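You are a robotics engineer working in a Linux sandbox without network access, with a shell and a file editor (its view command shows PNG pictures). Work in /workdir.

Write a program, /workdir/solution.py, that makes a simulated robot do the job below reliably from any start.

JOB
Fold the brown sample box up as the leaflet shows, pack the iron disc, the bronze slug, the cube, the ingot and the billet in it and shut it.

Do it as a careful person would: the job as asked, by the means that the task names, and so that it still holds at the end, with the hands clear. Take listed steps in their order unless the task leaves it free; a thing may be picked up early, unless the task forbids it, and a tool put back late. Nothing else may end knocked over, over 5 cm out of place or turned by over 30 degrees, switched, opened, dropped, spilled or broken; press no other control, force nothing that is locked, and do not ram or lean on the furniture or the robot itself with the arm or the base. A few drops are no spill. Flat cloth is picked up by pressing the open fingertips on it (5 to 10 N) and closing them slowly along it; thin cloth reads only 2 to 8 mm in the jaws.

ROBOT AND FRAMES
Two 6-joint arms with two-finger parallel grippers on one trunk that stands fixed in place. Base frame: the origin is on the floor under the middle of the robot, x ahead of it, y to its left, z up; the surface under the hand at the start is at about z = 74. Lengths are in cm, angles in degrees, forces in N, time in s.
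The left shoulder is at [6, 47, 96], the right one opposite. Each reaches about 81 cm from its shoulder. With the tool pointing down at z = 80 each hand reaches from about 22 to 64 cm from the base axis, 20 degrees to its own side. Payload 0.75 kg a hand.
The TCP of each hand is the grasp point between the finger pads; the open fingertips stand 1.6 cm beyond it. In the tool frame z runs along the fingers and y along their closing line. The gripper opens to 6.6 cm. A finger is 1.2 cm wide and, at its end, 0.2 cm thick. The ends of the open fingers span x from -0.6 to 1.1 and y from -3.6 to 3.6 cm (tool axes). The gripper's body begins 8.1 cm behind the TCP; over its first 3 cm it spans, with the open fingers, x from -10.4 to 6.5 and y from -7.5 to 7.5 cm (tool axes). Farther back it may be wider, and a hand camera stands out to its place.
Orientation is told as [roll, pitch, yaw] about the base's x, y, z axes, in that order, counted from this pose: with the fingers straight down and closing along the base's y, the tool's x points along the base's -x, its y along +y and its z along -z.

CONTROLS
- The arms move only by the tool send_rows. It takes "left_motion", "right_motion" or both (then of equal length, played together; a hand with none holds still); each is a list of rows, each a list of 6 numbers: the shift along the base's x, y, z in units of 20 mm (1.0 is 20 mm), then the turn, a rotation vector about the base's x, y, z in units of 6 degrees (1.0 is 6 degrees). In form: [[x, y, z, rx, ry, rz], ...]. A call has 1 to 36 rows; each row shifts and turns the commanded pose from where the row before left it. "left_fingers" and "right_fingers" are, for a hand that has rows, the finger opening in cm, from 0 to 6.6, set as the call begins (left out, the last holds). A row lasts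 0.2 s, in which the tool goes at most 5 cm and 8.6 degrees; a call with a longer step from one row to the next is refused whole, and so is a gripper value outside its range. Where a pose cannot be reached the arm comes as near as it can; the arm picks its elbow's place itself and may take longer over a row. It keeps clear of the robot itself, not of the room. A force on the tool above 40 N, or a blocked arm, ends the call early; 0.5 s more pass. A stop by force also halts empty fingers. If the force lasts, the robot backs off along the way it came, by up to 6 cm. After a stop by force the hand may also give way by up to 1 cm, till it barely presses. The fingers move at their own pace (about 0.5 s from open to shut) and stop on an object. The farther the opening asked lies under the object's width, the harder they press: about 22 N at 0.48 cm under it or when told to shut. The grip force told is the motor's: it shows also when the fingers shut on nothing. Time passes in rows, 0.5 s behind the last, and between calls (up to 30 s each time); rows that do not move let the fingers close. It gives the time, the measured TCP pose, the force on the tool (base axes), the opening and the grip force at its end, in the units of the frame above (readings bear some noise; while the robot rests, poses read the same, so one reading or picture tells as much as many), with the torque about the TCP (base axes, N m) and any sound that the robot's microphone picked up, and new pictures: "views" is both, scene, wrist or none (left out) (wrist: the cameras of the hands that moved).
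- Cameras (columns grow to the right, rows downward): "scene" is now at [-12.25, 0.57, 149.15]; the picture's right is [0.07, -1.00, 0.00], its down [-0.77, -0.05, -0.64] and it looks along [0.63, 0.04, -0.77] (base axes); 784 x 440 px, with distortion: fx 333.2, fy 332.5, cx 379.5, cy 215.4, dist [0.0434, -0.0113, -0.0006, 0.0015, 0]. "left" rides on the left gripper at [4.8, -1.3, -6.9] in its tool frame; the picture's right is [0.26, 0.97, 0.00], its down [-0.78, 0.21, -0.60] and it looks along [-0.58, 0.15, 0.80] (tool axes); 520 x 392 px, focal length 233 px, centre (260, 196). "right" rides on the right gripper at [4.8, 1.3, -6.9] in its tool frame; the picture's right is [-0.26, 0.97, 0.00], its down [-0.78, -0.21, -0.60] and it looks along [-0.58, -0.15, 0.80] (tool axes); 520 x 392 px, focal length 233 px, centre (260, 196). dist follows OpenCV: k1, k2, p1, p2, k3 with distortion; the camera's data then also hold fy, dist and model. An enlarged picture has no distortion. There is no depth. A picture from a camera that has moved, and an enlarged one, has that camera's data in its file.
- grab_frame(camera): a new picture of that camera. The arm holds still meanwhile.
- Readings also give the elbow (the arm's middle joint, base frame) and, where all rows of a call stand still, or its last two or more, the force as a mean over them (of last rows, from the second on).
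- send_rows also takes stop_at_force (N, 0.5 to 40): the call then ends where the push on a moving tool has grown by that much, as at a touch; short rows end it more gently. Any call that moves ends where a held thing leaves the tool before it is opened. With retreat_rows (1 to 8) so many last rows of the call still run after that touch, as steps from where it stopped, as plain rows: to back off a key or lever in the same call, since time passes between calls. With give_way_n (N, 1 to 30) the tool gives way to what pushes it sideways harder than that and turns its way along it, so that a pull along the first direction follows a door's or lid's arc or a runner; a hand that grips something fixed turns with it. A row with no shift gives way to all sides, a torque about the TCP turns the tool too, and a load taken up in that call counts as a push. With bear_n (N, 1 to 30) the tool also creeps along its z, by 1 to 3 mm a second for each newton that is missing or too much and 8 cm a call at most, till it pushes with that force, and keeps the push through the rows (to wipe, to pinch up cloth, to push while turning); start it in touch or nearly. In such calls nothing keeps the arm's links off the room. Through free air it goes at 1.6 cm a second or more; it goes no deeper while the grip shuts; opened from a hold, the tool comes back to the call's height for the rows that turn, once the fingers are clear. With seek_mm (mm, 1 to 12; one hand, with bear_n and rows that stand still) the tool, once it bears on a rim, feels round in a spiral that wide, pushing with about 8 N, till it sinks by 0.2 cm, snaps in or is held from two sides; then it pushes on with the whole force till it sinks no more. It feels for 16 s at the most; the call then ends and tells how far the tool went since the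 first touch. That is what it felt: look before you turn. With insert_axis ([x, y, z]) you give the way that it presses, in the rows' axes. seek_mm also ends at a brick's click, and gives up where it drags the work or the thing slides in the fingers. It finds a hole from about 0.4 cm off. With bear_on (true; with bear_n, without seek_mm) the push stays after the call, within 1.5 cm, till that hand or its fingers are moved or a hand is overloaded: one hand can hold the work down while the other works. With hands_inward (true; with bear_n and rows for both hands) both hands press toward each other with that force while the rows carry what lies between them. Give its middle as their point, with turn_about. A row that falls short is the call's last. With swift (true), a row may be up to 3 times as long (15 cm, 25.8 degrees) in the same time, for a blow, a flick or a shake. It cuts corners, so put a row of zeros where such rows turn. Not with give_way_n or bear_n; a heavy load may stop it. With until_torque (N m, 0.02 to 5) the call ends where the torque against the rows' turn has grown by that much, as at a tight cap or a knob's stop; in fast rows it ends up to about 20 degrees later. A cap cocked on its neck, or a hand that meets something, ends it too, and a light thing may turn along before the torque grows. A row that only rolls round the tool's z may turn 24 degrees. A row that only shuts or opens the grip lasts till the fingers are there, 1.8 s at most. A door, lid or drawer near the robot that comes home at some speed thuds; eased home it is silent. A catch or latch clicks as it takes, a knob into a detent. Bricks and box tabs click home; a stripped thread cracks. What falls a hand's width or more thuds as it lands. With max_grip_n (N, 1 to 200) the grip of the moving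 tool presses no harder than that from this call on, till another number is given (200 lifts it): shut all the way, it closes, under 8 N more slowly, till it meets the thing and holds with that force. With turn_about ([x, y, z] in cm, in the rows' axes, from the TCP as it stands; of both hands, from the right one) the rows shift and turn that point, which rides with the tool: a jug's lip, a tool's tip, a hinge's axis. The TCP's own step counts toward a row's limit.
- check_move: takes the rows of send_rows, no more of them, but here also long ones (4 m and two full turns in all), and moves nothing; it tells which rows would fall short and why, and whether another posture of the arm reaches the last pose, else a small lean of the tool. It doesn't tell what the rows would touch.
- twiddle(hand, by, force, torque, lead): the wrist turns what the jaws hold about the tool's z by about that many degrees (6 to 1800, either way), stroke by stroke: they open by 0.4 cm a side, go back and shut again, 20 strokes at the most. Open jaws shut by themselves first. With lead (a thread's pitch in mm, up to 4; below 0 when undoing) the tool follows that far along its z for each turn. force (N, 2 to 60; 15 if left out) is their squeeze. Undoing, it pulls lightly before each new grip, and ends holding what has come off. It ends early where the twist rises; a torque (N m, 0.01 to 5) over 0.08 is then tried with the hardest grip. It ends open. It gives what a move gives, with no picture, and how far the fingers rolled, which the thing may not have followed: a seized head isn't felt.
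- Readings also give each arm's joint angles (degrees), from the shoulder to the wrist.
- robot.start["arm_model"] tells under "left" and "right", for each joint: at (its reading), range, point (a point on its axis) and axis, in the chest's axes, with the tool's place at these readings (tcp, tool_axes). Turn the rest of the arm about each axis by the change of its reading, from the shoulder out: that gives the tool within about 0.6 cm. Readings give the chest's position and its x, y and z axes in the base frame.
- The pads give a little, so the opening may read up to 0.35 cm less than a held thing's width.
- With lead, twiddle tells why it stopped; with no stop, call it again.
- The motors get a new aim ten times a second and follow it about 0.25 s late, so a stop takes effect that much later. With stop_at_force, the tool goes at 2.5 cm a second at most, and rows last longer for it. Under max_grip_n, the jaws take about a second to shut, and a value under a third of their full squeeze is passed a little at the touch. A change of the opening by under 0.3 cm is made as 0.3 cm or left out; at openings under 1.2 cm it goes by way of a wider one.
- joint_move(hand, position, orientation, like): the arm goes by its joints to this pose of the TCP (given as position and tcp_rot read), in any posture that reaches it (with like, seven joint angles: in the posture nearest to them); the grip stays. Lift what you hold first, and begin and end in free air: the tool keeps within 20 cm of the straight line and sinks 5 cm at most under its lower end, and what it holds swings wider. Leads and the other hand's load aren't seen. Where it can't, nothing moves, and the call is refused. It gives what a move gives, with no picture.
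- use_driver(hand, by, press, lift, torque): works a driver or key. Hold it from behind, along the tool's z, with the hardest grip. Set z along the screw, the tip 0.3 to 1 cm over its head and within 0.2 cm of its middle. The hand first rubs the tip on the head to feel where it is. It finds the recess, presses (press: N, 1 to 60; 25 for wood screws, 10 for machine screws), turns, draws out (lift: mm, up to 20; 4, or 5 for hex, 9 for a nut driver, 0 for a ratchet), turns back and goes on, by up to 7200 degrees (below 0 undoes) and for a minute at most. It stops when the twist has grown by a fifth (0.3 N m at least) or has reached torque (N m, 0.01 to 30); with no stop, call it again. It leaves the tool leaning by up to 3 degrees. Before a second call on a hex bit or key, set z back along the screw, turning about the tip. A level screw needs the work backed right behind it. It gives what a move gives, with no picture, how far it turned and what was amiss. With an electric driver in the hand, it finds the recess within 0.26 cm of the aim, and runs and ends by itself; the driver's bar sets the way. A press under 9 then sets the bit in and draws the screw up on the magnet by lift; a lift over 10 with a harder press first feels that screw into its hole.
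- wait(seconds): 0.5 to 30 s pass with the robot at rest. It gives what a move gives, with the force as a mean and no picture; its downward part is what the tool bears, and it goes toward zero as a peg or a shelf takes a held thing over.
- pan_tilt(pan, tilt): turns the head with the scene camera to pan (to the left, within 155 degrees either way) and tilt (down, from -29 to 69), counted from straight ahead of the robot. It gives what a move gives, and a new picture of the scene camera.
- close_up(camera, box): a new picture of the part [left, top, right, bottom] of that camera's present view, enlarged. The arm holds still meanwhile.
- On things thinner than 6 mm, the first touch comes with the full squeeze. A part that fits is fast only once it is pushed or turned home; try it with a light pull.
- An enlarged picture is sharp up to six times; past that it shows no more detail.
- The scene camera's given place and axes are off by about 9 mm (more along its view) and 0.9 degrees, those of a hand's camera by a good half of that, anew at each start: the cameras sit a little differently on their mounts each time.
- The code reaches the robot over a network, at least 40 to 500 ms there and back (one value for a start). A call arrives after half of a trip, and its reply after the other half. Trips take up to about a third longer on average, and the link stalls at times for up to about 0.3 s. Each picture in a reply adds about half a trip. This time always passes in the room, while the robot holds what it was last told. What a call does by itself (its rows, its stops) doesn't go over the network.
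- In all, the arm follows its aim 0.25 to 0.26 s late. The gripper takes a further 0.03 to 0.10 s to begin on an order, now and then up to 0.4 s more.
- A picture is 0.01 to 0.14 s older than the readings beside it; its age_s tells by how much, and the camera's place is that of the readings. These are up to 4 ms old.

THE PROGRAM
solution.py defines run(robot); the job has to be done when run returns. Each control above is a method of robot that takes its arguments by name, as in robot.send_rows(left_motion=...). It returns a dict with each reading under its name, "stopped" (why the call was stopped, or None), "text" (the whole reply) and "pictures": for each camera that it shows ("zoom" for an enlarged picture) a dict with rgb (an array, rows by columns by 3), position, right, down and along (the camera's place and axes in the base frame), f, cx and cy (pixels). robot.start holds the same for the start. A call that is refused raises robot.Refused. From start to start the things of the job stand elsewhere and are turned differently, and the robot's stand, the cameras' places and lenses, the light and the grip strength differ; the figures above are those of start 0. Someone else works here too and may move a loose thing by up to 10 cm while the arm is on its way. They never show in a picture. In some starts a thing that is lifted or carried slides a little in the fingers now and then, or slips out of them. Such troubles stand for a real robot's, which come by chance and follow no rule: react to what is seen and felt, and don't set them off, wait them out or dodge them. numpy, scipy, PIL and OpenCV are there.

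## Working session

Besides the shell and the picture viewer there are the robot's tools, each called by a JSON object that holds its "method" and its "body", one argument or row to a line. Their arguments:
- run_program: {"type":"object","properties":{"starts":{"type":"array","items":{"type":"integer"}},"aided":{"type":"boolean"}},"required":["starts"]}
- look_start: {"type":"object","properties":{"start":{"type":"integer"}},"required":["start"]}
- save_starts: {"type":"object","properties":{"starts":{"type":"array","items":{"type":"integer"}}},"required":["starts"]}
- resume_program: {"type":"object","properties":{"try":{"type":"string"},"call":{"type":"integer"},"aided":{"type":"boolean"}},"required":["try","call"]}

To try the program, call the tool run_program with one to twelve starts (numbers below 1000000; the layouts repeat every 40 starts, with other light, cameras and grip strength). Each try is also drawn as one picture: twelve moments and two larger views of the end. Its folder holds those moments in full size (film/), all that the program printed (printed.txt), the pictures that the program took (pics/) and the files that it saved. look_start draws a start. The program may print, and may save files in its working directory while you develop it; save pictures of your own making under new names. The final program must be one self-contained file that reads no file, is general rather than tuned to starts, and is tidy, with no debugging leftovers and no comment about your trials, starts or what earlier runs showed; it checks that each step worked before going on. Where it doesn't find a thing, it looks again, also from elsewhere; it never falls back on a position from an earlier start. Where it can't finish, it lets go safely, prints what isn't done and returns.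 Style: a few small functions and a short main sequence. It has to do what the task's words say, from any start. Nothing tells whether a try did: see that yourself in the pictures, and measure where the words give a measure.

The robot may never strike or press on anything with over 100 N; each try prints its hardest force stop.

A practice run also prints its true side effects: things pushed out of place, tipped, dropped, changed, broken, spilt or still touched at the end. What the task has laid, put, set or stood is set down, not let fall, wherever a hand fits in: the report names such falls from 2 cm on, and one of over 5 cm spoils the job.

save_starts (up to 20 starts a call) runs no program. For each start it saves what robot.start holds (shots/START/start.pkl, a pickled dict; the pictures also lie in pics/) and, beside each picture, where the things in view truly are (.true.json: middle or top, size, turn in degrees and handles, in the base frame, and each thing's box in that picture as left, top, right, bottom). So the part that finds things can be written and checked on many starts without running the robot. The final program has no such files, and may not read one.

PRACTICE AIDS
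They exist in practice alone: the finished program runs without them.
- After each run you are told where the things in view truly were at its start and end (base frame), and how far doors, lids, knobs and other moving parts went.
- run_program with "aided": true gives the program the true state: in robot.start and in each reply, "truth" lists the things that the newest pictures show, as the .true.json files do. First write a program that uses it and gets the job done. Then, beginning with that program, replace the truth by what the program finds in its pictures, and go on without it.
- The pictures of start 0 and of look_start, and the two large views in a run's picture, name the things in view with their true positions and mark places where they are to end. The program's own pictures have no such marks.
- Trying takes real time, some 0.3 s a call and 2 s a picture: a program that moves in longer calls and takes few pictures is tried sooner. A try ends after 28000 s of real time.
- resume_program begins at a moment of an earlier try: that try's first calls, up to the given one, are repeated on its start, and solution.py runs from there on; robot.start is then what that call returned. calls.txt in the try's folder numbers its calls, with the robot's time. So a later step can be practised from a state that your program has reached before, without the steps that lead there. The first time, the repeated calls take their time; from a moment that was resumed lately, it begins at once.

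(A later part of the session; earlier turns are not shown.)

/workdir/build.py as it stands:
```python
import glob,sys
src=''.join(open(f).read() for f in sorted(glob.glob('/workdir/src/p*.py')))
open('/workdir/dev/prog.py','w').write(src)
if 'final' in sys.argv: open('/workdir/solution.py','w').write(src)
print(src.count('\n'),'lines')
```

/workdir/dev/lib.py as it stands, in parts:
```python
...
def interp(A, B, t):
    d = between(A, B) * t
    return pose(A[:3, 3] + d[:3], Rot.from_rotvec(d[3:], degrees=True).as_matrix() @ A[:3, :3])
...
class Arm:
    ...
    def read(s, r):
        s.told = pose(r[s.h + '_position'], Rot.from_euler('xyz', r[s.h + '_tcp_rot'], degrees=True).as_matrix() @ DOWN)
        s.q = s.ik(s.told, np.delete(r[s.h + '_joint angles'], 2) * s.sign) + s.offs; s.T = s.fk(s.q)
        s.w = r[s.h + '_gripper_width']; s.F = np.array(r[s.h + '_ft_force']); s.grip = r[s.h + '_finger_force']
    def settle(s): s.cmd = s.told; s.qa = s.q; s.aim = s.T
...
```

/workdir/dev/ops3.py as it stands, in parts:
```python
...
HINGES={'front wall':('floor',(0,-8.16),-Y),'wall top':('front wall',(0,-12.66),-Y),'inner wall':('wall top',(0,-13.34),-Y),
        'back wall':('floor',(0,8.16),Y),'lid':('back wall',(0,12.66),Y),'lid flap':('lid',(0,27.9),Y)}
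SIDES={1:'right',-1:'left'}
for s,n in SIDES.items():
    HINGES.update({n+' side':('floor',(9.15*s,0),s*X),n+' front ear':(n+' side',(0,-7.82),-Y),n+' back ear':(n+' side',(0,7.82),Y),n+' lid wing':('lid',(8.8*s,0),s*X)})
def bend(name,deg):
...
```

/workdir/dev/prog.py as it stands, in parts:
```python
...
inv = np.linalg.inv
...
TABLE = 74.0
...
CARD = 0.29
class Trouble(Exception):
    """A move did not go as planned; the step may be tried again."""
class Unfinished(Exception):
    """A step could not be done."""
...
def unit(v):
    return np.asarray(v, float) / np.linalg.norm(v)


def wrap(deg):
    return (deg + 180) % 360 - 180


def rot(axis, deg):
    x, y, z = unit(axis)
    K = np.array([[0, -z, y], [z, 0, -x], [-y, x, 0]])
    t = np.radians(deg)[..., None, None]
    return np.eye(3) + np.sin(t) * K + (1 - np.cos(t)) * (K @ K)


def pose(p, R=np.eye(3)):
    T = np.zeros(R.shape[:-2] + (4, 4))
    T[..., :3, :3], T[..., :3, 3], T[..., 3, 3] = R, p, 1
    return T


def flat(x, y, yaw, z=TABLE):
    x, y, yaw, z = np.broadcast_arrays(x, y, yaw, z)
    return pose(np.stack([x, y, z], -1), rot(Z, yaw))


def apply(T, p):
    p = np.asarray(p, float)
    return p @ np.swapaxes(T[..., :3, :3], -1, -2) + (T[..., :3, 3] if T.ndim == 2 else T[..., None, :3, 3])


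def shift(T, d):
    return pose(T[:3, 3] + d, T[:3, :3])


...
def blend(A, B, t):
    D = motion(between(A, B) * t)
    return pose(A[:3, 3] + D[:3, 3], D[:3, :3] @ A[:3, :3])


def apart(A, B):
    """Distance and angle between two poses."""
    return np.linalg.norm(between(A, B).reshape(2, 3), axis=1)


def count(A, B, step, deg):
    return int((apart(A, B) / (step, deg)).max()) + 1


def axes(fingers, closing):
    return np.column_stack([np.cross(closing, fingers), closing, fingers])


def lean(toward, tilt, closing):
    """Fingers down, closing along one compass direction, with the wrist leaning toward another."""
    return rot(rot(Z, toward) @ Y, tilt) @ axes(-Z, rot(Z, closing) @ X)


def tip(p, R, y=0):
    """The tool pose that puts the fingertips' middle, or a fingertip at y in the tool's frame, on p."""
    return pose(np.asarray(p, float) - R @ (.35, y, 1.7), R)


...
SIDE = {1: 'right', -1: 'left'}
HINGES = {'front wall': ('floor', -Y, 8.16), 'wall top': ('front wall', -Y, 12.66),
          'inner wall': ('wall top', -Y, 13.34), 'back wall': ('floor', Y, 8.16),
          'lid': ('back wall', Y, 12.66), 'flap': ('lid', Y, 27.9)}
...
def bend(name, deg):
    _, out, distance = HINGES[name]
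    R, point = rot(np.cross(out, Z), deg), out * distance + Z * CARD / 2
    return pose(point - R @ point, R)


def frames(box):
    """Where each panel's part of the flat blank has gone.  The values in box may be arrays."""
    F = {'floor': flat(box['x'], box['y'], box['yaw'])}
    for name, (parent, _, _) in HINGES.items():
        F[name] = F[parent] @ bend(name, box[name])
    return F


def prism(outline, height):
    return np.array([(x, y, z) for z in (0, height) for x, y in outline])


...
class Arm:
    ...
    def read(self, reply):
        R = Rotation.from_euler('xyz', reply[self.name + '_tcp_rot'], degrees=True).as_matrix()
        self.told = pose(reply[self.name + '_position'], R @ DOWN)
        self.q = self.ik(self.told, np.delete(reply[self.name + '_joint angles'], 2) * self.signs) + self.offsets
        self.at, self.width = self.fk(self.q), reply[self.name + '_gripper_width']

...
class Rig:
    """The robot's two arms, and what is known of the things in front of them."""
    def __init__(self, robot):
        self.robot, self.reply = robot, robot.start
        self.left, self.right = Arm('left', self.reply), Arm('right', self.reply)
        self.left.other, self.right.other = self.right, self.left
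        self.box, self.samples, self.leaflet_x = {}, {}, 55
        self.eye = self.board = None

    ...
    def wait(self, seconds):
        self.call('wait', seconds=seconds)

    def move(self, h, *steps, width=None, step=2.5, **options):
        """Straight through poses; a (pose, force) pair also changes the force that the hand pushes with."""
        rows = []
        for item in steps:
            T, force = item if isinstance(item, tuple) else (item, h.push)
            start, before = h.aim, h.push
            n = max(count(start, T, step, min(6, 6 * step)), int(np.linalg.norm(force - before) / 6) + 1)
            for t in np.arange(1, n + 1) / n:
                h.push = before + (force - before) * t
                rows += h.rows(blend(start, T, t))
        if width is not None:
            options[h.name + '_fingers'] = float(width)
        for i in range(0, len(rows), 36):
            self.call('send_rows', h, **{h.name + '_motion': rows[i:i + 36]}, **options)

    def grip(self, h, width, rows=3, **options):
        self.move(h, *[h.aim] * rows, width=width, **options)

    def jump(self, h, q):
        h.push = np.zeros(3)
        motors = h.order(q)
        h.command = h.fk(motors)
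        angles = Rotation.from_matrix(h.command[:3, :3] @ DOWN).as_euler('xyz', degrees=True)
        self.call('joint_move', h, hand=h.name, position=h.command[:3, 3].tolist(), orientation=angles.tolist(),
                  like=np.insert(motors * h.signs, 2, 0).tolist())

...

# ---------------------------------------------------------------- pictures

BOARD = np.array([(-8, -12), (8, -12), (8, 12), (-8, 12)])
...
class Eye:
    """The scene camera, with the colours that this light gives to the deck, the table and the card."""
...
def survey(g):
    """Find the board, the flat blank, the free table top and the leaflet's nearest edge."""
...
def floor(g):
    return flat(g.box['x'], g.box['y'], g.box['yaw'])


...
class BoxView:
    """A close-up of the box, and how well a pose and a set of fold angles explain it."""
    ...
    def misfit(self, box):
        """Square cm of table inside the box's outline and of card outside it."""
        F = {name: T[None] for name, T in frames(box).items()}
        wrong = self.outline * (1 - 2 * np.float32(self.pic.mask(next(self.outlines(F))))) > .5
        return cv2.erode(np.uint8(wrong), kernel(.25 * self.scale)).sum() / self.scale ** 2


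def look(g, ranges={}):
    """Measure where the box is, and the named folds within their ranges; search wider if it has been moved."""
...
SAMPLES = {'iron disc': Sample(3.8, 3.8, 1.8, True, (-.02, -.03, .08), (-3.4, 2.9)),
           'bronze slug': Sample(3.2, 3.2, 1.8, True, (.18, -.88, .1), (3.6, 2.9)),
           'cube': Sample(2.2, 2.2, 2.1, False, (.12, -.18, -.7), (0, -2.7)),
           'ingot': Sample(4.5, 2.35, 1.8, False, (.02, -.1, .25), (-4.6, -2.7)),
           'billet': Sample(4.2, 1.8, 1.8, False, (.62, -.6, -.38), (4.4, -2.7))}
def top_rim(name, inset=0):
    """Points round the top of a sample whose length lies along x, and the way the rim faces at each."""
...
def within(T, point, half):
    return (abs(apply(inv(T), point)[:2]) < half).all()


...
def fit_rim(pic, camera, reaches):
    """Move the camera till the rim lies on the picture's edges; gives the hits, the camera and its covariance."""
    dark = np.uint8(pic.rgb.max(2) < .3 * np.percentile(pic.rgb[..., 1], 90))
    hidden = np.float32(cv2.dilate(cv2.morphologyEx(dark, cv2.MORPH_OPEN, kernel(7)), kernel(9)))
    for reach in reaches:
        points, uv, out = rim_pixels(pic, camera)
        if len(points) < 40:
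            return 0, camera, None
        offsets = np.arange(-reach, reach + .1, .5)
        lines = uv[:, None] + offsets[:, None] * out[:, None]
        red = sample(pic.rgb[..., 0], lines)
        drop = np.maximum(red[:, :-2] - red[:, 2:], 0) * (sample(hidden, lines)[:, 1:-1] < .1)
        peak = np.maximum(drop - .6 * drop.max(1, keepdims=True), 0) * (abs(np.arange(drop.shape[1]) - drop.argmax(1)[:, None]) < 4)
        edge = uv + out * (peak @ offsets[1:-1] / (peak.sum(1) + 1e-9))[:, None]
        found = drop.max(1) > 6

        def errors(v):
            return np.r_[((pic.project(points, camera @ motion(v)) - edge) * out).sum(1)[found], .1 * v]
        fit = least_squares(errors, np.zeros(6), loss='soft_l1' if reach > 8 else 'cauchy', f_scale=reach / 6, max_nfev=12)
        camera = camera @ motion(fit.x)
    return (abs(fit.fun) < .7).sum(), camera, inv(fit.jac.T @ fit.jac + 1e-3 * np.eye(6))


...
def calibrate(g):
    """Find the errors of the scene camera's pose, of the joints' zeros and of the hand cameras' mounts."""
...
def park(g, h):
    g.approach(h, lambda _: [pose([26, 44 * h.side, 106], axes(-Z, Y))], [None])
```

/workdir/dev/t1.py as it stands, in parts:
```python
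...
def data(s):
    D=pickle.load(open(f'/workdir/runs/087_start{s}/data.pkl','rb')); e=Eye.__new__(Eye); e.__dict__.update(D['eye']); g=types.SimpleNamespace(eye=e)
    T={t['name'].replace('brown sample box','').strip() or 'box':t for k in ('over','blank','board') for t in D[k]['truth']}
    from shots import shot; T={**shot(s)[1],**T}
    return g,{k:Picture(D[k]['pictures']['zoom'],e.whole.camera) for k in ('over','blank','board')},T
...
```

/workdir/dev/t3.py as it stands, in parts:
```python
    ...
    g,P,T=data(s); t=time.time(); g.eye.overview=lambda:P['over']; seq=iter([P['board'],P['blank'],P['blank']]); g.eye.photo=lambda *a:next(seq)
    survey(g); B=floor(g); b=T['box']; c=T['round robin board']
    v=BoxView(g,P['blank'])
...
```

View /workdir/pics/m.png

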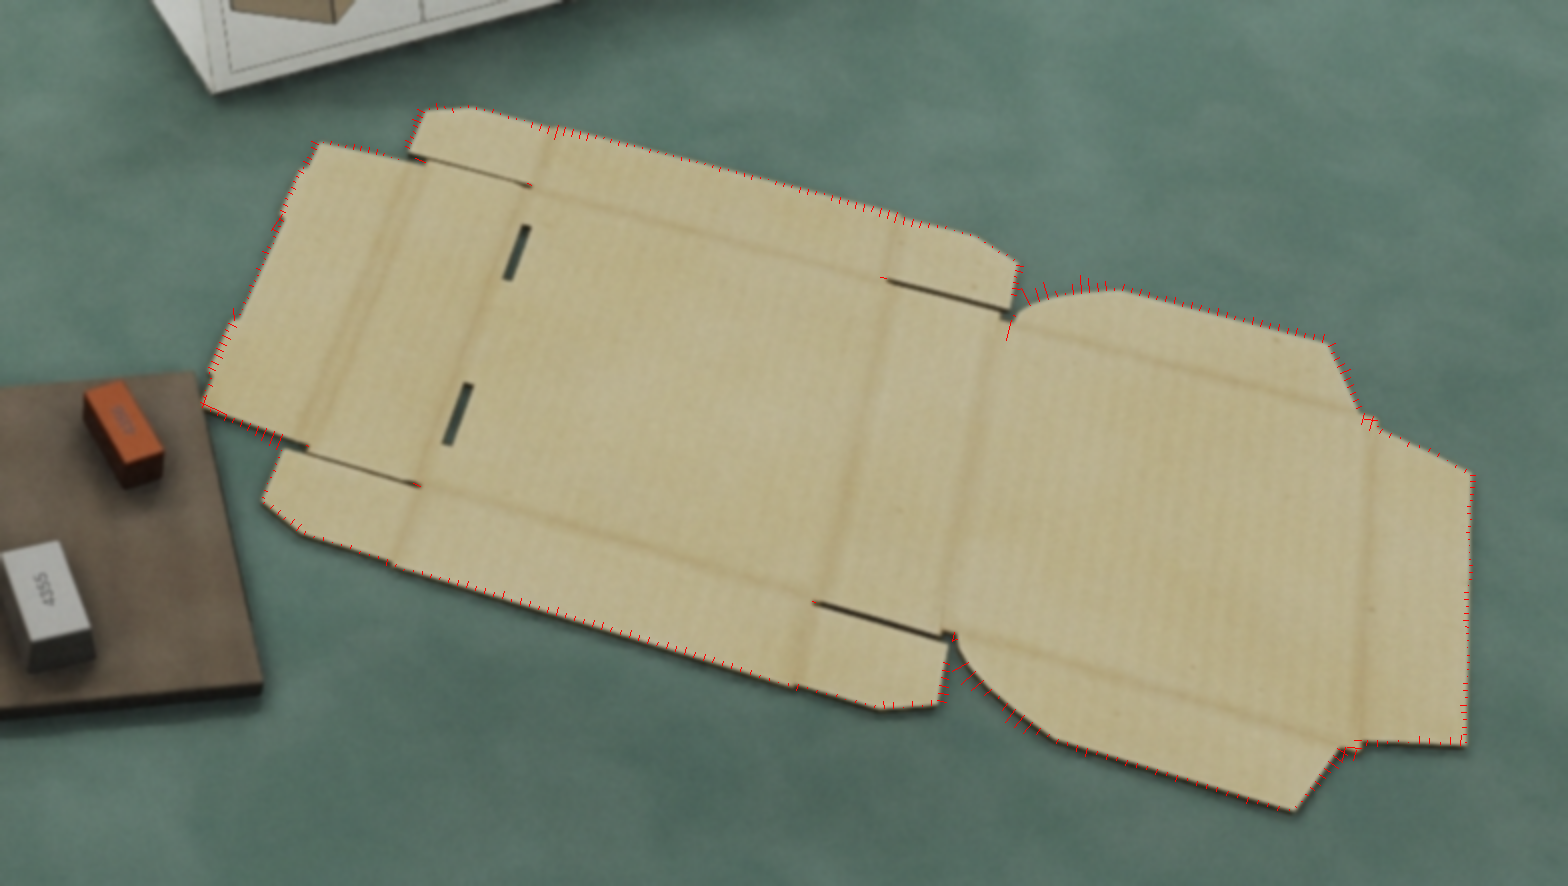

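```bash
cd /workdir/src && sed -i 's|edge = uv + out \* (peak @ offsets\[1:-1\] / (peak.sum(1) + 1e-9))\[:, None\]|edge = uv + out * (peak @ offsets[1:-1] / (peak.sum(1) + 1e-9) - .3)[:, None]|' p4_calibrate.py && cat > p5_moves.py <<'E'

# ---------------------------------------------------------------- moving things about on the table

FREE = np.zeros(3)


def ensure(g, what, done, act, tries=4):
    """Do a step till the camera shows that it has worked."""
    for _ in range(tries):
        if done():
            return
        try:
            act()
        except Trouble as trouble:
            print(f'{what}: {trouble}')
            let_go(g)
            look(g, g.changing)
    if not done():
        raise Unfinished(what)


def let_go(g):
    """Open the hands and back them out the way their fingers point."""
    for h in (g.right, g.left):
        for _ in range(2):
            try:
                g.move(h, (h.aim, FREE))
                g.grip(h, min(6.6, h.width + 1.5), max_grip_n=200)
                if h.at[2, 3] < TABLE + 12 or h.at[2, 2] > -.6:
                    g.move(h, shift(h.aim, Z - 4 * h.aim[:3, 2]), step=1)
                    lift(g, h, 6)
                g.jump(h, h.q_aim)
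                park(g, h)
                break
            except Trouble as trouble:
                print(f'letting go: {trouble}')


def reach(g, h, path, options, width=5, where=look):
    """Approach for a path(B, option) laid out on a thing at B; gives that path's B, as seen from there, and option."""
    B = where(g)
    for _ in range(3):
        option = g.approach(h, lambda o: path(B, o), options, width)
        before, B = B, where(g)
        if (apart(before, B) < (1, 5)).all():
            return B, option
    raise Trouble('it keeps being moved')


def lift(g, h, height=9):
    h.holding = None
    g.move(h, (h.aim, FREE), shift(h.aim, Z), step=.5)
    g.move(h, shift(h.aim, (height - 1) * Z))


def land(g, h, T, width, force):
    g.move(h, shift(T, Z), width=width)
    g.move(h, T, (T, -force * Z), step=.4)


def drag(g, h, A, B, force, friction=.32):
    """Slide what lies under the pressing fingertips from A to B."""
    spot = inv(A) @ h.aim
    push = friction * (force + 5) * unit((B @ spot - A @ spot)[:3, 3]) - force * Z
    n = count(A @ spot, B @ spot, 1, 4)
    g.move(h, (h.aim, push), *[blend(A, B, (i + 1) / n) @ spot for i in range(n)])
    g.move(h, (pose(np.r_[h.at[:2, 3], h.aim[2, 3]], h.at[:3, :3]), -force * Z))


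def slide(g, h, where, goal, spots, force, friction):
    """Press on a flat thing at the best of the spots, slide it to the goal and lift the hand."""
    def path(A, spot):
        return [shift(A @ spot, 8 * Z)] + [blend(A, goal, t) @ spot for t in np.linspace(0, 1, 6)]
    A, spot = reach(g, h, path, spots, 6, where)
    land(g, h, A @ spot, 6, force)
    drag(g, h, A, goal, force, friction)
    lift(g, h)
    park(g, h)
    where(g)


def slide_board(g, goal, names):
    """Slide the board with the fingertips between the samples that lie on it."""
    rims = [apply(inv(g.board) @ see_sample(g, name), top_rim(name)[0]) for name in names]
    toward = inv(g.board)[:3, :3] @ (g.left.shoulder - g.board[:3, 3])
    toward, spots = np.degrees(np.arctan2(toward[1], toward[0])), []
    for x, y, swing, tilt in np.mgrid[-3:4:1, -5:6:1, -60:61:15, 0:31:15].reshape(4, -1).T:
        R = lean(toward + swing, tilt, toward + swing + 90)
        fingers = [(x, y, 1) + R @ (0, k * 3.5, -2) for k in (1, -1)]
        gap = min([np.linalg.norm(rim - f, axis=1).min() for rim in rims for f in fingers], default=9)
        inner = min([np.linalg.norm(rim.mean(0) - f) for rim in rims for f in fingers], default=9)
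        if gap > 1.7 and inner > 2.5:
            spots.append((tilt, min(gap, 2.6) - .25 * np.hypot(x, y) - .005 * abs(swing), (x, y, 1), R))
    best = [s for tilt in (0, 15, 30) for s in sorted((s for s in spots if s[0] == tilt), key=lambda s: -s[1])[:4]]
    options = [tip(p, R @ rot(Z, roll)) for _, _, p, R in best for roll in (0, 180)]
    slide(g, g.left, same_board, goal, options, 22, .5)


def same_board(g):
    """The board's pose, of its two alike the one nearer to the last."""
    before, now = g.board, see_board(g)
    g.board = now if apart(before, now)[1] < 90 else now @ flat(0, 0, 180, 0)
    return g.board


def make_room(g):
    """Both hands have to reach the box, so the board goes to the left for the time being."""
    def edge():
        return apply(g.board, prism(BOARD, 1))[:, 1].min()

    def act():
        slide_board(g, shift(g.board, (np.clip(g.board[0, 3], 41, 44) - g.board[0, 3], 17.5 - edge(), 0)), SAMPLES)
    ensure(g, 'slide the board aside', lambda: edge() > 16.3 and 38 < g.board[0, 3] < 48, act)


def place_blank(g, x, y):
    """Bring the blank before the robot, lid to the right.  A large turn is made on the spot, clear of the leaflet."""
    spots = [tip((u, v, CARD), axes(-Z, k * d)) for v in (10.4, 3) for d in (Y, X) for u in (7, -7, 0) for k in (1, -1)]

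    def act():
        goal, off = flat(x, y, 180), wrap(180 - g.box['yaw'])
        if abs(off) > 60:
            middle = np.array([min(g.leaflet_x - 27, 42), -22, TABLE])
            turn = np.clip(off, -60, 60) * (np.linalg.norm(apply(floor(g), 7 * Y) - middle) < 3)
            goal = flat(*middle[:2], g.box['yaw'] + turn) @ pose(-7 * Y)
        slide(g, g.right, look, goal, spots, 12, .32)
    ensure(g, 'lay the blank out', lambda: (apart(floor(g), flat(x, y, 180)) < (2, 4)).all(), act, tries=7)


def hold(g, h, y, *places, width=6, force=20, tilt=25, rolls=(-90, 90)):
    """Press the box down at y on its middle line and slide it to the first of the places that the hand will visit."""
    goals = [flat(*p, 180) for p in places]

    def path(B, o):
        T = tip(apply(B, (0, y, CARD)), lean(o[0] * h.side, tilt, o[0] * h.side + o[1]))
        return [shift(T, 9 * Z), T] + [goal @ inv(B) @ T for goal in goals]
    if h.holding != y:
        release(g, h)
        B, option = reach(g, h, path, [(toward, roll) for toward in (90, 110, 130) for roll in rolls], width)
        land(g, h, path(B, option)[1], width, force)
        h.holding = y
    for _ in range(2):
        if goals and (apart(floor(g), goals[0]) > (.5, 2)).any():
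            drag(g, h, floor(g), goals[0], force)
            look(g)


def release(g, h):
    if h.holding is not None:
        lift(g, h)

E
cat > p6_fold.py <<'E'

# ---------------------------------------------------------------- folding

def watch(g, **ranges):
    """Name the folds that the next moves may change, with the angles they may take."""
    g.changing = {name.replace('_', ' '): span for name, span in ranges.items()}


def crease_side(g, s, x):
    """Pinch the back ear from its edge to the slit beside it and tip it up, which takes the side along."""
    h, name, width = g.right, f'{SIDE[s]} side', 3.97
    g.changing = {name: (0, 100)}
    if abs(g.box['x'] - x) > .6 or abs(wrap(g.box['yaw'] - 180)) > 5 or abs(g.box['y'] + 7) > 3:
        hold(g, g.left, -5, (x, -7), (37, -7), (44, -7))
    release(g, g.left)

    def P(B, k, u, z, roll):
        return B @ tip((s * u, 9.7, z), rot(-s * Y, roll) @ axes(-Z, k * s * X), k * width / 2)

    def path(B, k):
        return [P(B, k, 14, 8, -7), P(B, k, 14, 0, -7), P(B, k, 12.5, 0, 0), B @ bend(name, 45) @ P(np.eye(4), k, 13, 0, 0)]
    B, k = reach(g, h, path, (s, -s))

    def outer_tip():
        return s * apply(inv(B) @ h.at @ inv(tip(FREE, np.eye(3), k * h.width / 2)), FREE)[0]
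    g.move(h, P(B, k, 14, 2.5, -7), width=5)
    g.move(h, P(B, k, 14, 1.5, -7), width=width)
    g.move(h, P(B, k, 14, -.2, -8), P(B, k, 12.6, -.2, -8), step=.35)
    u = outer_tip()
    g.move(h, (P(B, k, u - .3, -.1, 1), -8 * Z), step=.3)
    g.move(h, *[h.aim] * 3, (P(B, k, u, -.1, .5), -5 * Z), width=0)
    if h.width < 3.5:
        raise Trouble('the ear is not between the fingers')
    B = shift(B, s * (outer_tip() - 13.38) * B[:3, 0])
    pinch = inv(B) @ pose(np.r_[h.at[:2, 3], h.aim[2, 3]], h.aim[:3, :3])
    g.move(h, *[B @ bend(name, a) @ pinch for a in np.linspace(3, 45, 14)])
    g.wait(1)
    g.move(h, *[(B @ bend(name, a) @ pinch, FREE) for a in np.linspace(41, 23, 5)])
    g.grip(h, 4.6, rows=1)
    g.move(h, shift(h.aim, -3 * h.aim[:3, 2]), step=.7)
    lift(g, h, 5)
    look(g, g.changing)


def raise_side(g, s, x):
    """Get a finger pad under the creased side and sweep it far enough over that it springs back to upright."""
    h = g.right
    g.changing = {f'{SIDE[s]} side': (0, 100)}
    hold(g, g.left, -5, (x, -7), (37, -7), (44.5, -7))
    way = [(5.3, .4), (4, .45), (3.4, 1.7), (2.3, 2.8), (.1, 3.5), (-1.8, 3.1), (-2.7, 2.3)]

    def P(B, k, u, z):
        return B @ tip((s * (9.15 + u), 4.5, z), rot(X, -14) @ rot(Y, 5 * (s > 0)) @ axes(-Z, k * s * X), k * 3.3)
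    B, k = reach(g, h, lambda B, k: [P(B, k, *w) for w in [(5.3, 9)] + way], (1, -1))
    g.move(h, P(B, k, 5.3, 1.5), width=6.6)
    g.move(h, *[P(B, k, *w) for w in way], (P(B, k, -3.1, 1.7), B[:3, :3] @ (-3 * s, 0, -3)), step=.5)
    g.wait(5)
    g.move(h, *[(P(B, k, *w), FREE) for w in way[:-4:-1]], P(B, k, 2, 3.5), step=.5)
    lift(g, h, 7)
    look(g, g.changing)


def fold_ear(g, h, s, end, top):
    """Swing an ear of an upright side inward with the closed fingertips."""
    side, name = f'{SIDE[s]} side', f"{SIDE[s]} {'front' if end < 0 else 'back'} ear"
    g.changing = {name: (-10, 115), side: (66, 98)}

    def P(B, o, a):
        point = (s * (9.15 + np.interp(a, [0, 90], [1.9, 2.4])), end * 12.02, -.5)
        return tip(apply(B @ bend(side, 84) @ bend(name, a), point), lean(o[0] * h.side, 30, o[1]))
    angles = np.linspace(max(g.box[name], 0) - 35, top, 20)
    B, o = reach(g, h, lambda B, o: [shift(P(B, o, angles[0]), 6 * Z)] + [P(B, o, a) for a in angles[::2]],
                 [(toward, closing) for toward in (105, 90, 75) for closing in (90, -90)], 0)
    g.move(h, P(B, o, angles[0]), width=0, step=1.5)
    g.move(h, *[P(B, o, a) for a in angles])
    g.wait(4)
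    g.move(h, *[P(B, o, a) for a in np.linspace(top, 55, 8)], shift(P(B, o, 55), 7 * Z), step=1.5)
    park(g, h)
    look(g, g.changing)


def front_ear(g, s, x):
    release(g, g.left)
    hold(g, g.right, 4, (x, -7), (37, -7), (42, -7))
    fold_ear(g, g.left, s, -1, 132)


def back_ear(g, s):
    hold(g, g.left, -1, (40, 5))
    fold_ear(g, g.right, s, 1, 155)


def crease_wall(g, h, end, place):
    """One hand pins the flat wall; the other takes the box by its near side and rocks it up about the wall's fold."""
    name = 'front wall' if end < 0 else 'back wall'
    g.changing = {name: (0, 50), 'right side': (66, 98)}
    hold(g, h, -4 * end, place)
    release(g, h)
    hold(g, h.other, 10.3 * end, width=0, force=18, tilt=32, rolls=(0, 180))

    def P(B, k, a, z=1.8):
        return B @ tip(apply(bend(name, -a), (9.15, -2.5 * end, z)), rot(X, (28 - a) * end) @ axes(-Z, k * X))
    B, k = reach(g, h, lambda B, k: [P(B, k, 0, 9)] + [P(B, k, a) for a in np.linspace(0, 45, 5)], (1, -1))
    g.move(h, P(B, k, 0, 5.5), width=5.6)
    g.move(h, P(B, k, 0), step=1)
    g.grip(h, 0, rows=4)
    g.move(h, *[P(B, k, a) for a in np.linspace(0, 45, 12)])
    g.wait(4)
    g.move(h, *[P(B, k, a) for a in np.linspace(45, 20, 5)])
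    lift(g, h.other)
    g.move(h, *[P(B, k, a) for a in np.linspace(20, 0, 5)])
    g.grip(h, 5.6, rows=2)
    lift(g, h, 8)
    park(g, h.other)
    look(g, g.changing)


def brace(g):
    """The right hand holds the floor down with one finger and the near side upright with the other."""
    h = g.right

    def P(B, k, z):
        return B @ tip((8.6, 5, z), rot(X, -28) @ axes(-Z, k * X))
    if h.holding != 'brace':
        B, k = reach(g, h, lambda B, k: [P(B, k, 9), P(B, k, CARD)], (1, -1))
        g.move(h, P(B, k, 6), width=6.6)
        land(g, h, P(B, k, CARD), 6.6, 18)
        g.move(h, *[shift(h.aim, -1.2 * B[:3, 0])] * 4, width=0, max_grip_n=7, step=.3)
        h.holding = 'brace'


def roll_over(g):
    """Lift the front wall, roll its end over the ears, and squeeze and press it till the tabs click into the slots."""
    h = g.left
    g.changing = {'front wall': (0, 98), 'wall top': (0, 98), 'inner wall': (0, 110)}
    brace(g)
    up = [(10.6, 1.4, 30), (9, 1.5, 30), (7.9, 3.6, 30), (6, 5.8, 30), (3.2, 7.2, 25), (2.2, 7.3, 20)]
    over = [(0, 7.8, 18), (-1.6, 7.3, 15), (-2.6, 6.3, 12), (-3, 4.8, 8), (-2.9, 3.4, 5), (-2.8, 2.2, 3), (-2.8, 1.4, 0)]

    def P(B, k, u, z, tilt, width=0):
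        return B @ tip((0, -8.16 - u, z), rot(X, tilt) @ axes(-Z, -k * Y), -k * width / 2)
    B, k = reach(g, h, lambda B, k: [P(B, k, *w) for w in [(10.6, 8, 30)] + up + [(-2.8, 1.2, 0, 5), (-1.8, 4, 35)]], (1, -1))
    g.move(h, P(B, k, 10.6, 3, 30), width=0)
    g.move(h, *[P(B, k, *w) for w in up], step=.7)
    g.move(h, *[(P(B, k, *w, 5), -3 * Z * (w[1] < 7)) for w in over], width=5, step=.5)
    g.move(h, (P(B, k, -.5, 1.4, 0), FREE))
    g.grip(h, 2.8, rows=2)
    g.move(h, P(B, k, -1.1, 1.2, 0), (P(B, k, -1.1, .2, 0), -5 * Z), step=.4)
    g.move(h, (P(B, k, -1.1, .3, 0), FREE))
    g.grip(h, 0, rows=5)
    for u, z, force in ((-.9, .3, 5), (-.6, .4, 10), (-.4, .4, 14), (-.3, .4, 18)):
        if h.width > 1.1:
            g.move(h, *[(P(B, k, u, z, 0), -force * B[:3, 1])] * 3, step=.3)
    g.move(h, (h.aim, FREE))
    g.grip(h, 5, rows=2)
    lift(g, h)
    g.move(h, P(B, k, -1.8, 7, 35), width=0)
    g.move(h, P(B, k, -1.8, 4, 35), step=.4)
    for force in (5, 10, 15, 20):
        g.move(h, *[(P(B, k, -1.8, 3.8, 35), -force * Z)] * 3)
    lift(g, h)
    g.grip(g.right, 6.6, rows=2, max_grip_n=200)
    lift(g, g.right)
    park(g, h)
    g.box.update(dict.fromkeys(('front wall', 'wall top', 'inner wall', 'left front ear', 'right front ear'), 89))
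    look(g, {**g.changing, 'left side': (66, 98), 'right side': (66, 98)})


LID = {'back wall': (0, 96), 'lid': (-14, 100)}


def lid_slope(g):
    """The angle at which the lid's far end is seen from the back wall's fold."""
    return g.box['back wall'] + .77 * g.box['lid']


def raise_lid(g):
    """Take the lid by its flap and swing it up; it sinks back to where its wings and flap can be reached."""
    h, g.changing = g.right, LID
    hold(g, g.left, 2, (38, 5), (42.5, 5))
    start = lid_slope(g)

    def P(B, k, a, y=28.5, pitch=0):
        return B @ bend('back wall', a) @ tip((0, y, CARD / 2), rot(X, pitch) @ axes(-Y, k * Z))
    B, k = reach(g, h, lambda B, k: [shift(P(B, k, start, 33, 15), 5 * Z), P(B, k, start, 33, 15),
                                     P(B, k, start, 28.5, 15), P(B, k, 45), P(B, k, 92)], (1, -1))
    g.move(h, P(B, k, start, 33, 15), width=5)
    g.move(h, P(B, k, start, 29, 15), P(B, k, start + 10, 28.5, 5), P(B, k, start + 15), step=1)
    g.grip(h, 0)
    g.move(h, *[P(B, k, a) for a in np.linspace(start + 15, 92, 14)])
    g.wait(4)
    g.move(h, *[P(B, k, a) for a in np.linspace(90, 55, 8)])
    g.grip(h, 4)
    g.move(h, P(B, k, 55, 34))
    g.box['back wall'] = 35
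    look(g, LID)


def see_lid(g):
    look(g, {name: (g.box[name] - 16, g.box[name] + 17) for name in LID})
    return frames(g.box)['lid']


def crease_wing(g, s):
    """Clamp a wing of the raised lid and roll it inward."""
    h, name = g.right, f'{SIDE[s]} wing'
    g.changing = {**LID, name: (0, 120)}
    hold(g, g.left, 2, (42.5, 5))
    start = g.box[name]

    def P(F, k, a, y=23.2):
        return F @ bend(name, a) @ tip((s * 11, y, CARD / 2), rot(Z, -s * 10) @ axes(-Y, k * Z))
    F, k = reach(g, h, lambda F, k: [P(F, k, start, 31)] + [P(F, k, a) for a in np.linspace(start, 105, 6)], (1, -1), where=see_lid)
    g.move(h, P(F, k, start, 29), width=4)
    g.move(h, P(F, k, start), step=1)
    g.grip(h, 0)
    g.move(h, *[P(F, k, a) for a in np.linspace(start, 105, 16)])
    g.wait(1)
    g.move(h, *[P(F, k, a) for a in np.linspace(105, 55, 8)])
    g.grip(h, 2)
    g.move(h, P(F, k, 55, 32))
    look(g, g.changing)


def hem_wing(g, s):
    """Slide the half open jaws over a creased wing and squeeze it flat on the lid; it springs back to square."""
    h, width = g.right, 2.6
    g.changing = {**LID, f'{SIDE[s]} wing': (0, 120)}
    hold(g, g.left, 2, (42.5, 5))
    way = [(3, 25, 23, -1), (1.5, 25, 23, -1), (0, 25, 23, -.8), (-1.1, 15), (-1.8, 5), (-1.9, 0)]

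    def P(F, k, u, roll, y=23, z=-.5):
        return F @ tip((s * (8.8 + u), y, z), rot(Y, s * roll) @ axes(-Y, k * Z), -k * width / 2)
    F, k = reach(g, h, lambda F, k: [P(F, k, *w) for w in [(3, 25, 31)] + way], (1, -1), where=see_lid)
    g.move(h, P(F, k, 3, 25, 29, -1), width=width)
    g.move(h, *[P(F, k, *w) for w in way], step=.7)
    g.grip(h, 0)
    g.wait(4)
    g.grip(h, 6.6)
    g.move(h, P(F, k, -1.9, 0, 34))
    look(g, g.changing)


def crease_flap(g, top=105):
    """Bend the flap part of the way only: its spring against the front wall is what keeps the lid shut."""
    h = g.right
    g.changing = {**LID, 'flap': (0, 110)}
    hold(g, g.left, -3, (42.5, 5), (37, 7))
    start = g.box['flap']

    def P(F, k, a, y=28.4):
        give = bend('back wall', -12 * min(a - start, 90) / 90)
        return F @ give @ bend('flap', a) @ tip((0, y, CARD / 2), axes(-Y, k * Z))
    F, k = reach(g, h, lambda F, k: [P(F, k, start, 34)] + [P(F, k, a) for a in np.linspace(start, top, 6)], (1, -1), where=see_lid)
    g.move(h, P(F, k, start, 33), width=3)
    g.move(h, P(F, k, start), step=1)
    g.grip(h, 0)
    g.move(h, *[P(F, k, a) for a in np.linspace(start, top, 16)])
    g.wait(1)
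    g.move(h, *[P(F, k, a) for a in np.linspace(top, 58, 8)])
    g.grip(h, 2)
    g.move(h, P(F, k, 58, 34))
    park(g, h)
    look(g, g.changing)


def fold(g):
    def step(what, name, least, act, *arguments):
        ensure(g, what, lambda: g.box[name] >= least, lambda: act(g, *arguments))
    for s, x in ((-1, 38), (1, 44.2)):
        step(f'crease the {SIDE[s]} side', f'{SIDE[s]} side', 11, crease_side, s, x)
        step(f'raise the {SIDE[s]} side', f'{SIDE[s]} side', 76, raise_side, s, min(x, 44))
    for s, x in ((-1, 37), (1, 42)):
        step(f'fold the {SIDE[s]} front ear in', f'{SIDE[s]} front ear', 62, front_ear, s, x)
    step('crease the front wall', 'front wall', 10, crease_wall, g.right, -1, (42, -7))
    step('roll the front wall over', 'wall top', 76, roll_over)
    for s in (-1, 1):
        step(f'fold the {SIDE[s]} back ear in', f'{SIDE[s]} back ear', 85, back_ear, s)
    step('crease the back wall', 'back wall', 10, crease_wall, g.left, 1, (40, 5))
    step('raise the back wall', 'back wall', 27, raise_lid)
    for s in (1, -1):
        step(f'crease the {SIDE[s]} wing', f'{SIDE[s]} wing', 40, crease_wing, s)
        step(f'fold the {SIDE[s]} wing', f'{SIDE[s]} wing', 89, hem_wing, s)
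    step('fold the flap', 'flap', 42, crease_flap)

E
cat > p7_main.py <<'E'

# ---------------------------------------------------------------- packing and shutting

def packed(g, name):
    return np.linalg.norm(apply(inv(floor(g)), g.samples[name][:3, 3])[:2] - SAMPLES[name].place) < .9


def pack_sample(g, name):
    h, kind = g.left, SAMPLES[name]
    B = look(g)

    def path(S, o):
        take, put = S @ tip(.4 * Z, axes(-Z, rot(Z, o[0]) @ Y)), B @ tip((*kind.place, CARD + .35), axes(-Z, o[1] * X))
        over = [shift(T, (TABLE + 7.6 - T[2, 3]) * Z) for T in (take, put)]
        return [shift(take, 9 * Z), take, over[0], blend(*over, .5), over[1], put]
    turns = range(0, 360, 90 if kind.length == kind.width else 180)
    S, option = reach(g, h, path, [(turn, k) for turn in turns for k in (1, -1)], where=lambda g: see_sample(g, name))
    B = look(g)
    _, take, *over, put = path(S, option)
    g.move(h, shift(take, 3.5 * Z), width=min(6.6, kind.width + 2.4))
    g.move(h, take, step=1)
    g.grip(h, 0)
    if h.width < kind.width - .6:
        raise Trouble('it is not in the fingers')
    held = h.width
    g.move(h, shift(take, 1.5 * Z), *over, shift(put, 1.4 * Z), step=3)
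    g.move(h, put, step=.4)
    g.grip(h, held + .9)
    lift(g, h, 12)
    park(g, h)
    look(g)
    see_sample(g, name)


def pack(g):
    hold(g, g.left, -3, (37, 7))
    release(g, g.left)
    g.changing = {}
    for name in SAMPLES:
        ensure(g, f'pack the {name}', lambda: packed(g, name), lambda: pack_sample(g, name), tries=5)


def shove(g, y):
    """Push the box to the right by its front wall, to where the right hand can swing the lid over."""
    h = g.left

    def path(B, k):
        P = tip((0, -8.6, 1.5), rot(X, 35) @ axes(-Z, k * X))
        return [B @ shift(P, (0, -1.9, 7.5)), B @ shift(P, -1.9 * Y), flat(37.5, y, 180) @ P]
    B, k = reach(g, h, path, (1, -1))
    over, *way = path(B, k)
    g.move(h, shift(over, -4 * Z), width=6.6)
    g.move(h, *way, step=1)
    g.move(h, shift(h.aim, 2 * Y))
    lift(g, h)
    park(g, h)
    look(g, LID)


def shut_lid(g):
    """One finger pushes the lid over from behind while the other tucks the flap in past the front wall."""
    h, width, pitch, inset = g.right, 6, 63, -6.1
    g.changing = {**LID, 'flap': (30, 110)}
    see_lid(g)
    start = lid_slope(g)

    def P(B, k, a, u, b, z=-.05):
        lid = B @ bend('back wall', min(a, 90)) @ bend('lid', max(a - 90, 0))
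        return lid @ tip((0, 27.9 + u, z), rot(X, -b) @ axes(-Y, k * Z), -k * width / 2)
    way = [(start, 2, 8, -1.5), (start, -2.2, 8, -1.5)]
    way += [(a, -2.2, b) for a, b in np.linspace((start, 8), (100, pitch + 3), 16)]
    way += [(102, -3.2, pitch + 3), (104, -4.4, pitch + 2)] + [(a, inset, pitch) for a in np.linspace(106, 170, 18)]
    home = [(173, inset, pitch + 6), (176, inset, pitch + 16), (180, inset, 96)]
    B, k = reach(g, h, lambda B, k: [P(B, k, *w) for w in [(start, 9, 8, -1.5)] + way[::2] + home], (1, -1))
    g.move(h, *[P(B, k, *w) for w in way], width=width, step=1.5)
    g.move(h, *[P(B, k, *w) for w in home], step=.7)
    g.move(h, (h.aim, -6 * Z))
    g.wait(4)
    lift(g, h, 6)
    g.box.update({'back wall': 88, 'lid': 92, 'flap': 85, 'left wing': 92, 'right wing': 92})
    park(g, h)
    look(g, LID)


def shut(g):
    ensure(g, 'push the box aside', lambda: g.box['y'] < -15, lambda: shove(g, -18))
    ensure(g, 'shut the lid', lambda: g.box['back wall'] + g.box['lid'] > 175, lambda: shut_lid(g))


def put_board_back(g, home):
    g.changing = {}
    left = [name for name in SAMPLES if within(g.board, g.samples[name][:3, 3], BOARD[2])]
    ensure(g, 'put the board back', lambda: (apart(g.board, home) < (2, 12)).all(), lambda: slide_board(g, home, left))


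def run(robot):
    g = Rig(robot)
    try:
        for h in (g.left, g.right):
            park(g, h)
        g.eye = Eye(g)
        survey(g)
        calibrate(g)
        home = g.board
        make_room(g)
        place_blank(g, 38, -7)
        fold(g)
        pack(g)
        shut(g)
        put_board_back(g, home)
    except (Unfinished, Trouble) as problem:
        let_go(g)
        print(f'Not done: {problem}, and the steps after it.')
E
sed -i 's|self.box, self.samples, self.leaflet_x = {}, {}, 55|self.box, self.samples, self.changing, self.leaflet_x = {}, {}, {}, 55|' p2_arms.py
python3 - <<'E'
s=open('/workdir/src/p6_fold.py').read()
a=s.index('def watch'); b=s.index('def crease_side'); open('/workdir/src/p6_fold.py','w').write(s[:a]+s[b:])
E
cd /workdir; python3 build.py; cat > dev/harness.py <<'E'
"""dev wrapper: logs vision against truth, saves looks and checkpoints"""
import sys,pickle,time,builtins,traceback,os; sys.path.insert(0,'/workdir/dev')
import prog
from prog import *
np.set_printoptions(precision=2,suppress=True,linewidth=200)
S=dict(n=0,tr={},g=None,stop=None,t0=time.time(),looks=0,seen={},steps=0,notes=[],skip=0)
F=open('log.txt','w')
def log(*a): builtins.print(f"#{S['n']}",*a,file=F,flush=True)
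def note(*a): log('PRINT',*a); S['notes'].append(f"#{S['n']} "+' '.join(map(str,a))[:110])
prog.print=note
short=lambda n:''.join(w[0] for w in n.split())
class Counter:
    def __init__(s,robot): s.robot=robot; s.start=robot.start; s.Refused=robot.Refused; s.take(robot.start)
    def take(s,r):
        S['fresh']=set()
        for t in r.get('truth',[]):
            n=t['name'].replace('brown sample box','').replace('lid wing','wing').replace('lid flap','flap').strip() or 'box'; S['tr'][n]=t; S['fresh'].add(n)
    def __getattr__(s,k):
        def call(**a):
            r=getattr(s.robot,k)(**a); S['n']+=1
            if 'truth' in r and r.get('pictures'): s.take(r)
            if 'heard' in r['text']: log('HEARD',r['text'].split('heard')[1][:40].split('\n')[0])
            if r.get('stopped'): log('STOP',k,r['stopped'][:160])
            if 'short' in r['text']: log('SHORT',[l[:160] for l in r['text'].split('\n') if 'short' in l])
            if k in('send_rows','joint_move') and S['g'] is not None:
                h=a.get('hand') or ('left' if 'left_motion' in a else 'right'); S['last']=h
            return r
        return call
_call=Rig.call
def call(g,control,h=None,**a):
    S['g']=g; r=_call(g,control,h,**a)
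    if h is not None: log('   ',control[:4],h.name[0],sys._getframe(2).f_code.co_name,'e',(h.at-h.aim)[:3,3].round(1),'F',np.round(r[h.name+'_ft_force']),'w',h.width,'at',h.at[:3,3].round(1))
    return r
Rig.call=call
_margin=Rig.approach
def approach(g,h,path,options,width=5):
    M=[]; m0=g.margin
    def margin(*a): M.append(m0(*a)); return M[-1]
    g.margin=margin
    try: return _margin(g,h,path,options,width)
    finally:
        del g.margin
        if len(M)>1: log('  margins',h.name[0],np.clip([m[0] for m in M],-99,99).round()[:12],h.q.round())
Rig.approach=approach
_fit=BoxView.fit
def fit(v,box,ranges,spread):
    t=time.time(); b=_fit(v,box,ranges,spread); T=S['tr']; S['looks']+=1; o=''
    if 'box' in S['fresh']: o+='d'+str(np.array([b['x']-T['box']['centre'][0],b['y']-T['box']['centre'][1],wrap(b['yaw']-T['box']['yaw'])]))+(' TILT %s'%T['box']['tilt'])*(T['box']['tilt']>0)
    for n in HINGES:
        if n in S['fresh'] and (n in ranges or abs(b[n]-T[n]['now'])>5 and abs(T[n]['now']-S['seen'].get(n,0))>2): o+=' %s %.0f/%.0f%s'%(short(n),b[n],T[n]['now'],'!'*(abs(b[n]-T[n]['now'])>6)); S['seen'][n]=T[n]['now']
        elif n in ranges: o+=' %s %.0f/?'%(short(n),b[n])
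    log('look %.1f %.1f %.1f'%(b['x'],b['y'],b['yaw']),o,'mis %.1f'%v.misfit(b),'%.1fs'%(time.time()-t))
    g=S['g']; os.makedirs('looks',exist_ok=True)
    if ranges or v.misfit(b)>4: pickle.dump(dict(pic={k:x for k,x in g.reply['pictures']['zoom'].items()},camera=v.pic.camera,before=box,ranges=ranges,after=b,board=g.board,truth={n:T[n] for n in S['fresh']}),open('looks/%04d.pkl'%S['n'],'wb'))
    return b
BoxView.fit=fit
_see=prog.see_sample
def see_sample(g,name):
    P=_see(g,name); t=S['tr'].get(name); log('sample',name,P[:3,3],(P[:2,3]-t['centre'][:2]) if name in S['fresh'] else '?'); return P
prog.see_sample=see_sample
_board=prog.see_board
def see_board(g):
    P=_board(g); t=S['tr'].get('round robin board'); log('board',P[:2,3],round(np.degrees(np.arctan2(P[1,0],P[0,0]))),(P[:2,3]-t['centre'][:2]) if 'round robin board' in S['fresh'] else '?'); return P
prog.see_board=see_board
class Stop(Exception): pass
def save(g,name):
    d={k:v for k,v in g.__dict__.items() if k not in('robot','reply')}; e=g.eye.g; g.eye.g=None
    os.makedirs('ck',exist_ok=True); pickle.dump((d,{k:S[k] for k in('n','steps')}),open(f'ck/{name}.pkl','wb')); g.eye.g=e
_ensure=prog.ensure
def ensure(g,what,done,act,*a,**k):
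    if S['skip']:
        if what!=S['skip']: return
        S['skip']=0
    if what==S['stop']: save(g,what); log('STEP',what); raise Stop
    log('STEP',what,'t=%.0f'%g.reply['time_s']); save(g,what); n=[0]
    def act2():
        n[0]+=1
        if n[0]>1: S['notes'].append(f"#{S['n']} retry {what}"); log('RETRY',what)
        if n[0]>S.get('tries',9): raise Stop
        act()
    _ensure(g,what,done,act2,*a,**k)
prog.ensure=ensure
def load(robot,folder,what):
    d,s=pickle.load(open(f'/workdir/runs/{folder}/ck/{what}.pkl','rb')); S.update(s); g=Rig.__new__(Rig); g.__dict__.update(d); g.robot=Counter(robot); g.reply=robot.start; g.eye.g=g; S['g']=g
    return g
def guarded(f):
    try: f()
    except Stop: note('stopped')
    except (Unfinished,Trouble) as e: note('FAILED',repr(e))
    except Exception: note('CRASH'); builtins.print(traceback.format_exc()[-900:])
    builtins.print('; '.join(S['notes'])[:900],'| real %.0fs'%(time.time()-S['t0']))
E
cat > solution.py <<'E'
import sys; sys.path.insert(0,'/workdir/dev')
from harness import *
import prog
def run(robot):
    def main():
        g=Rig(Counter(robot))
        for h in (g.left,g.right): park(g,h)
        g.eye=Eye(g); survey(g)
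        for i in range(2):
            fit,views=calibrate(g); log('CAL',len(views),fit.x[:3],'\n',fit.x[3:15],'\n',fit.x[15:],'\n rms',fit.fun[27:].reshape(-1,6).std(1),'leaflet',g.leaflet_x)
            pickle.dump([(v[0].name,)+v[1:] for v in views],open(f'views{i}.pkl','wb'))
            if i==0: g.home=g.board; make_room(g); place_blank(g,38,-7)
        save(g,'placed')
    guarded(main)
E
```

```text
1320 lines
```

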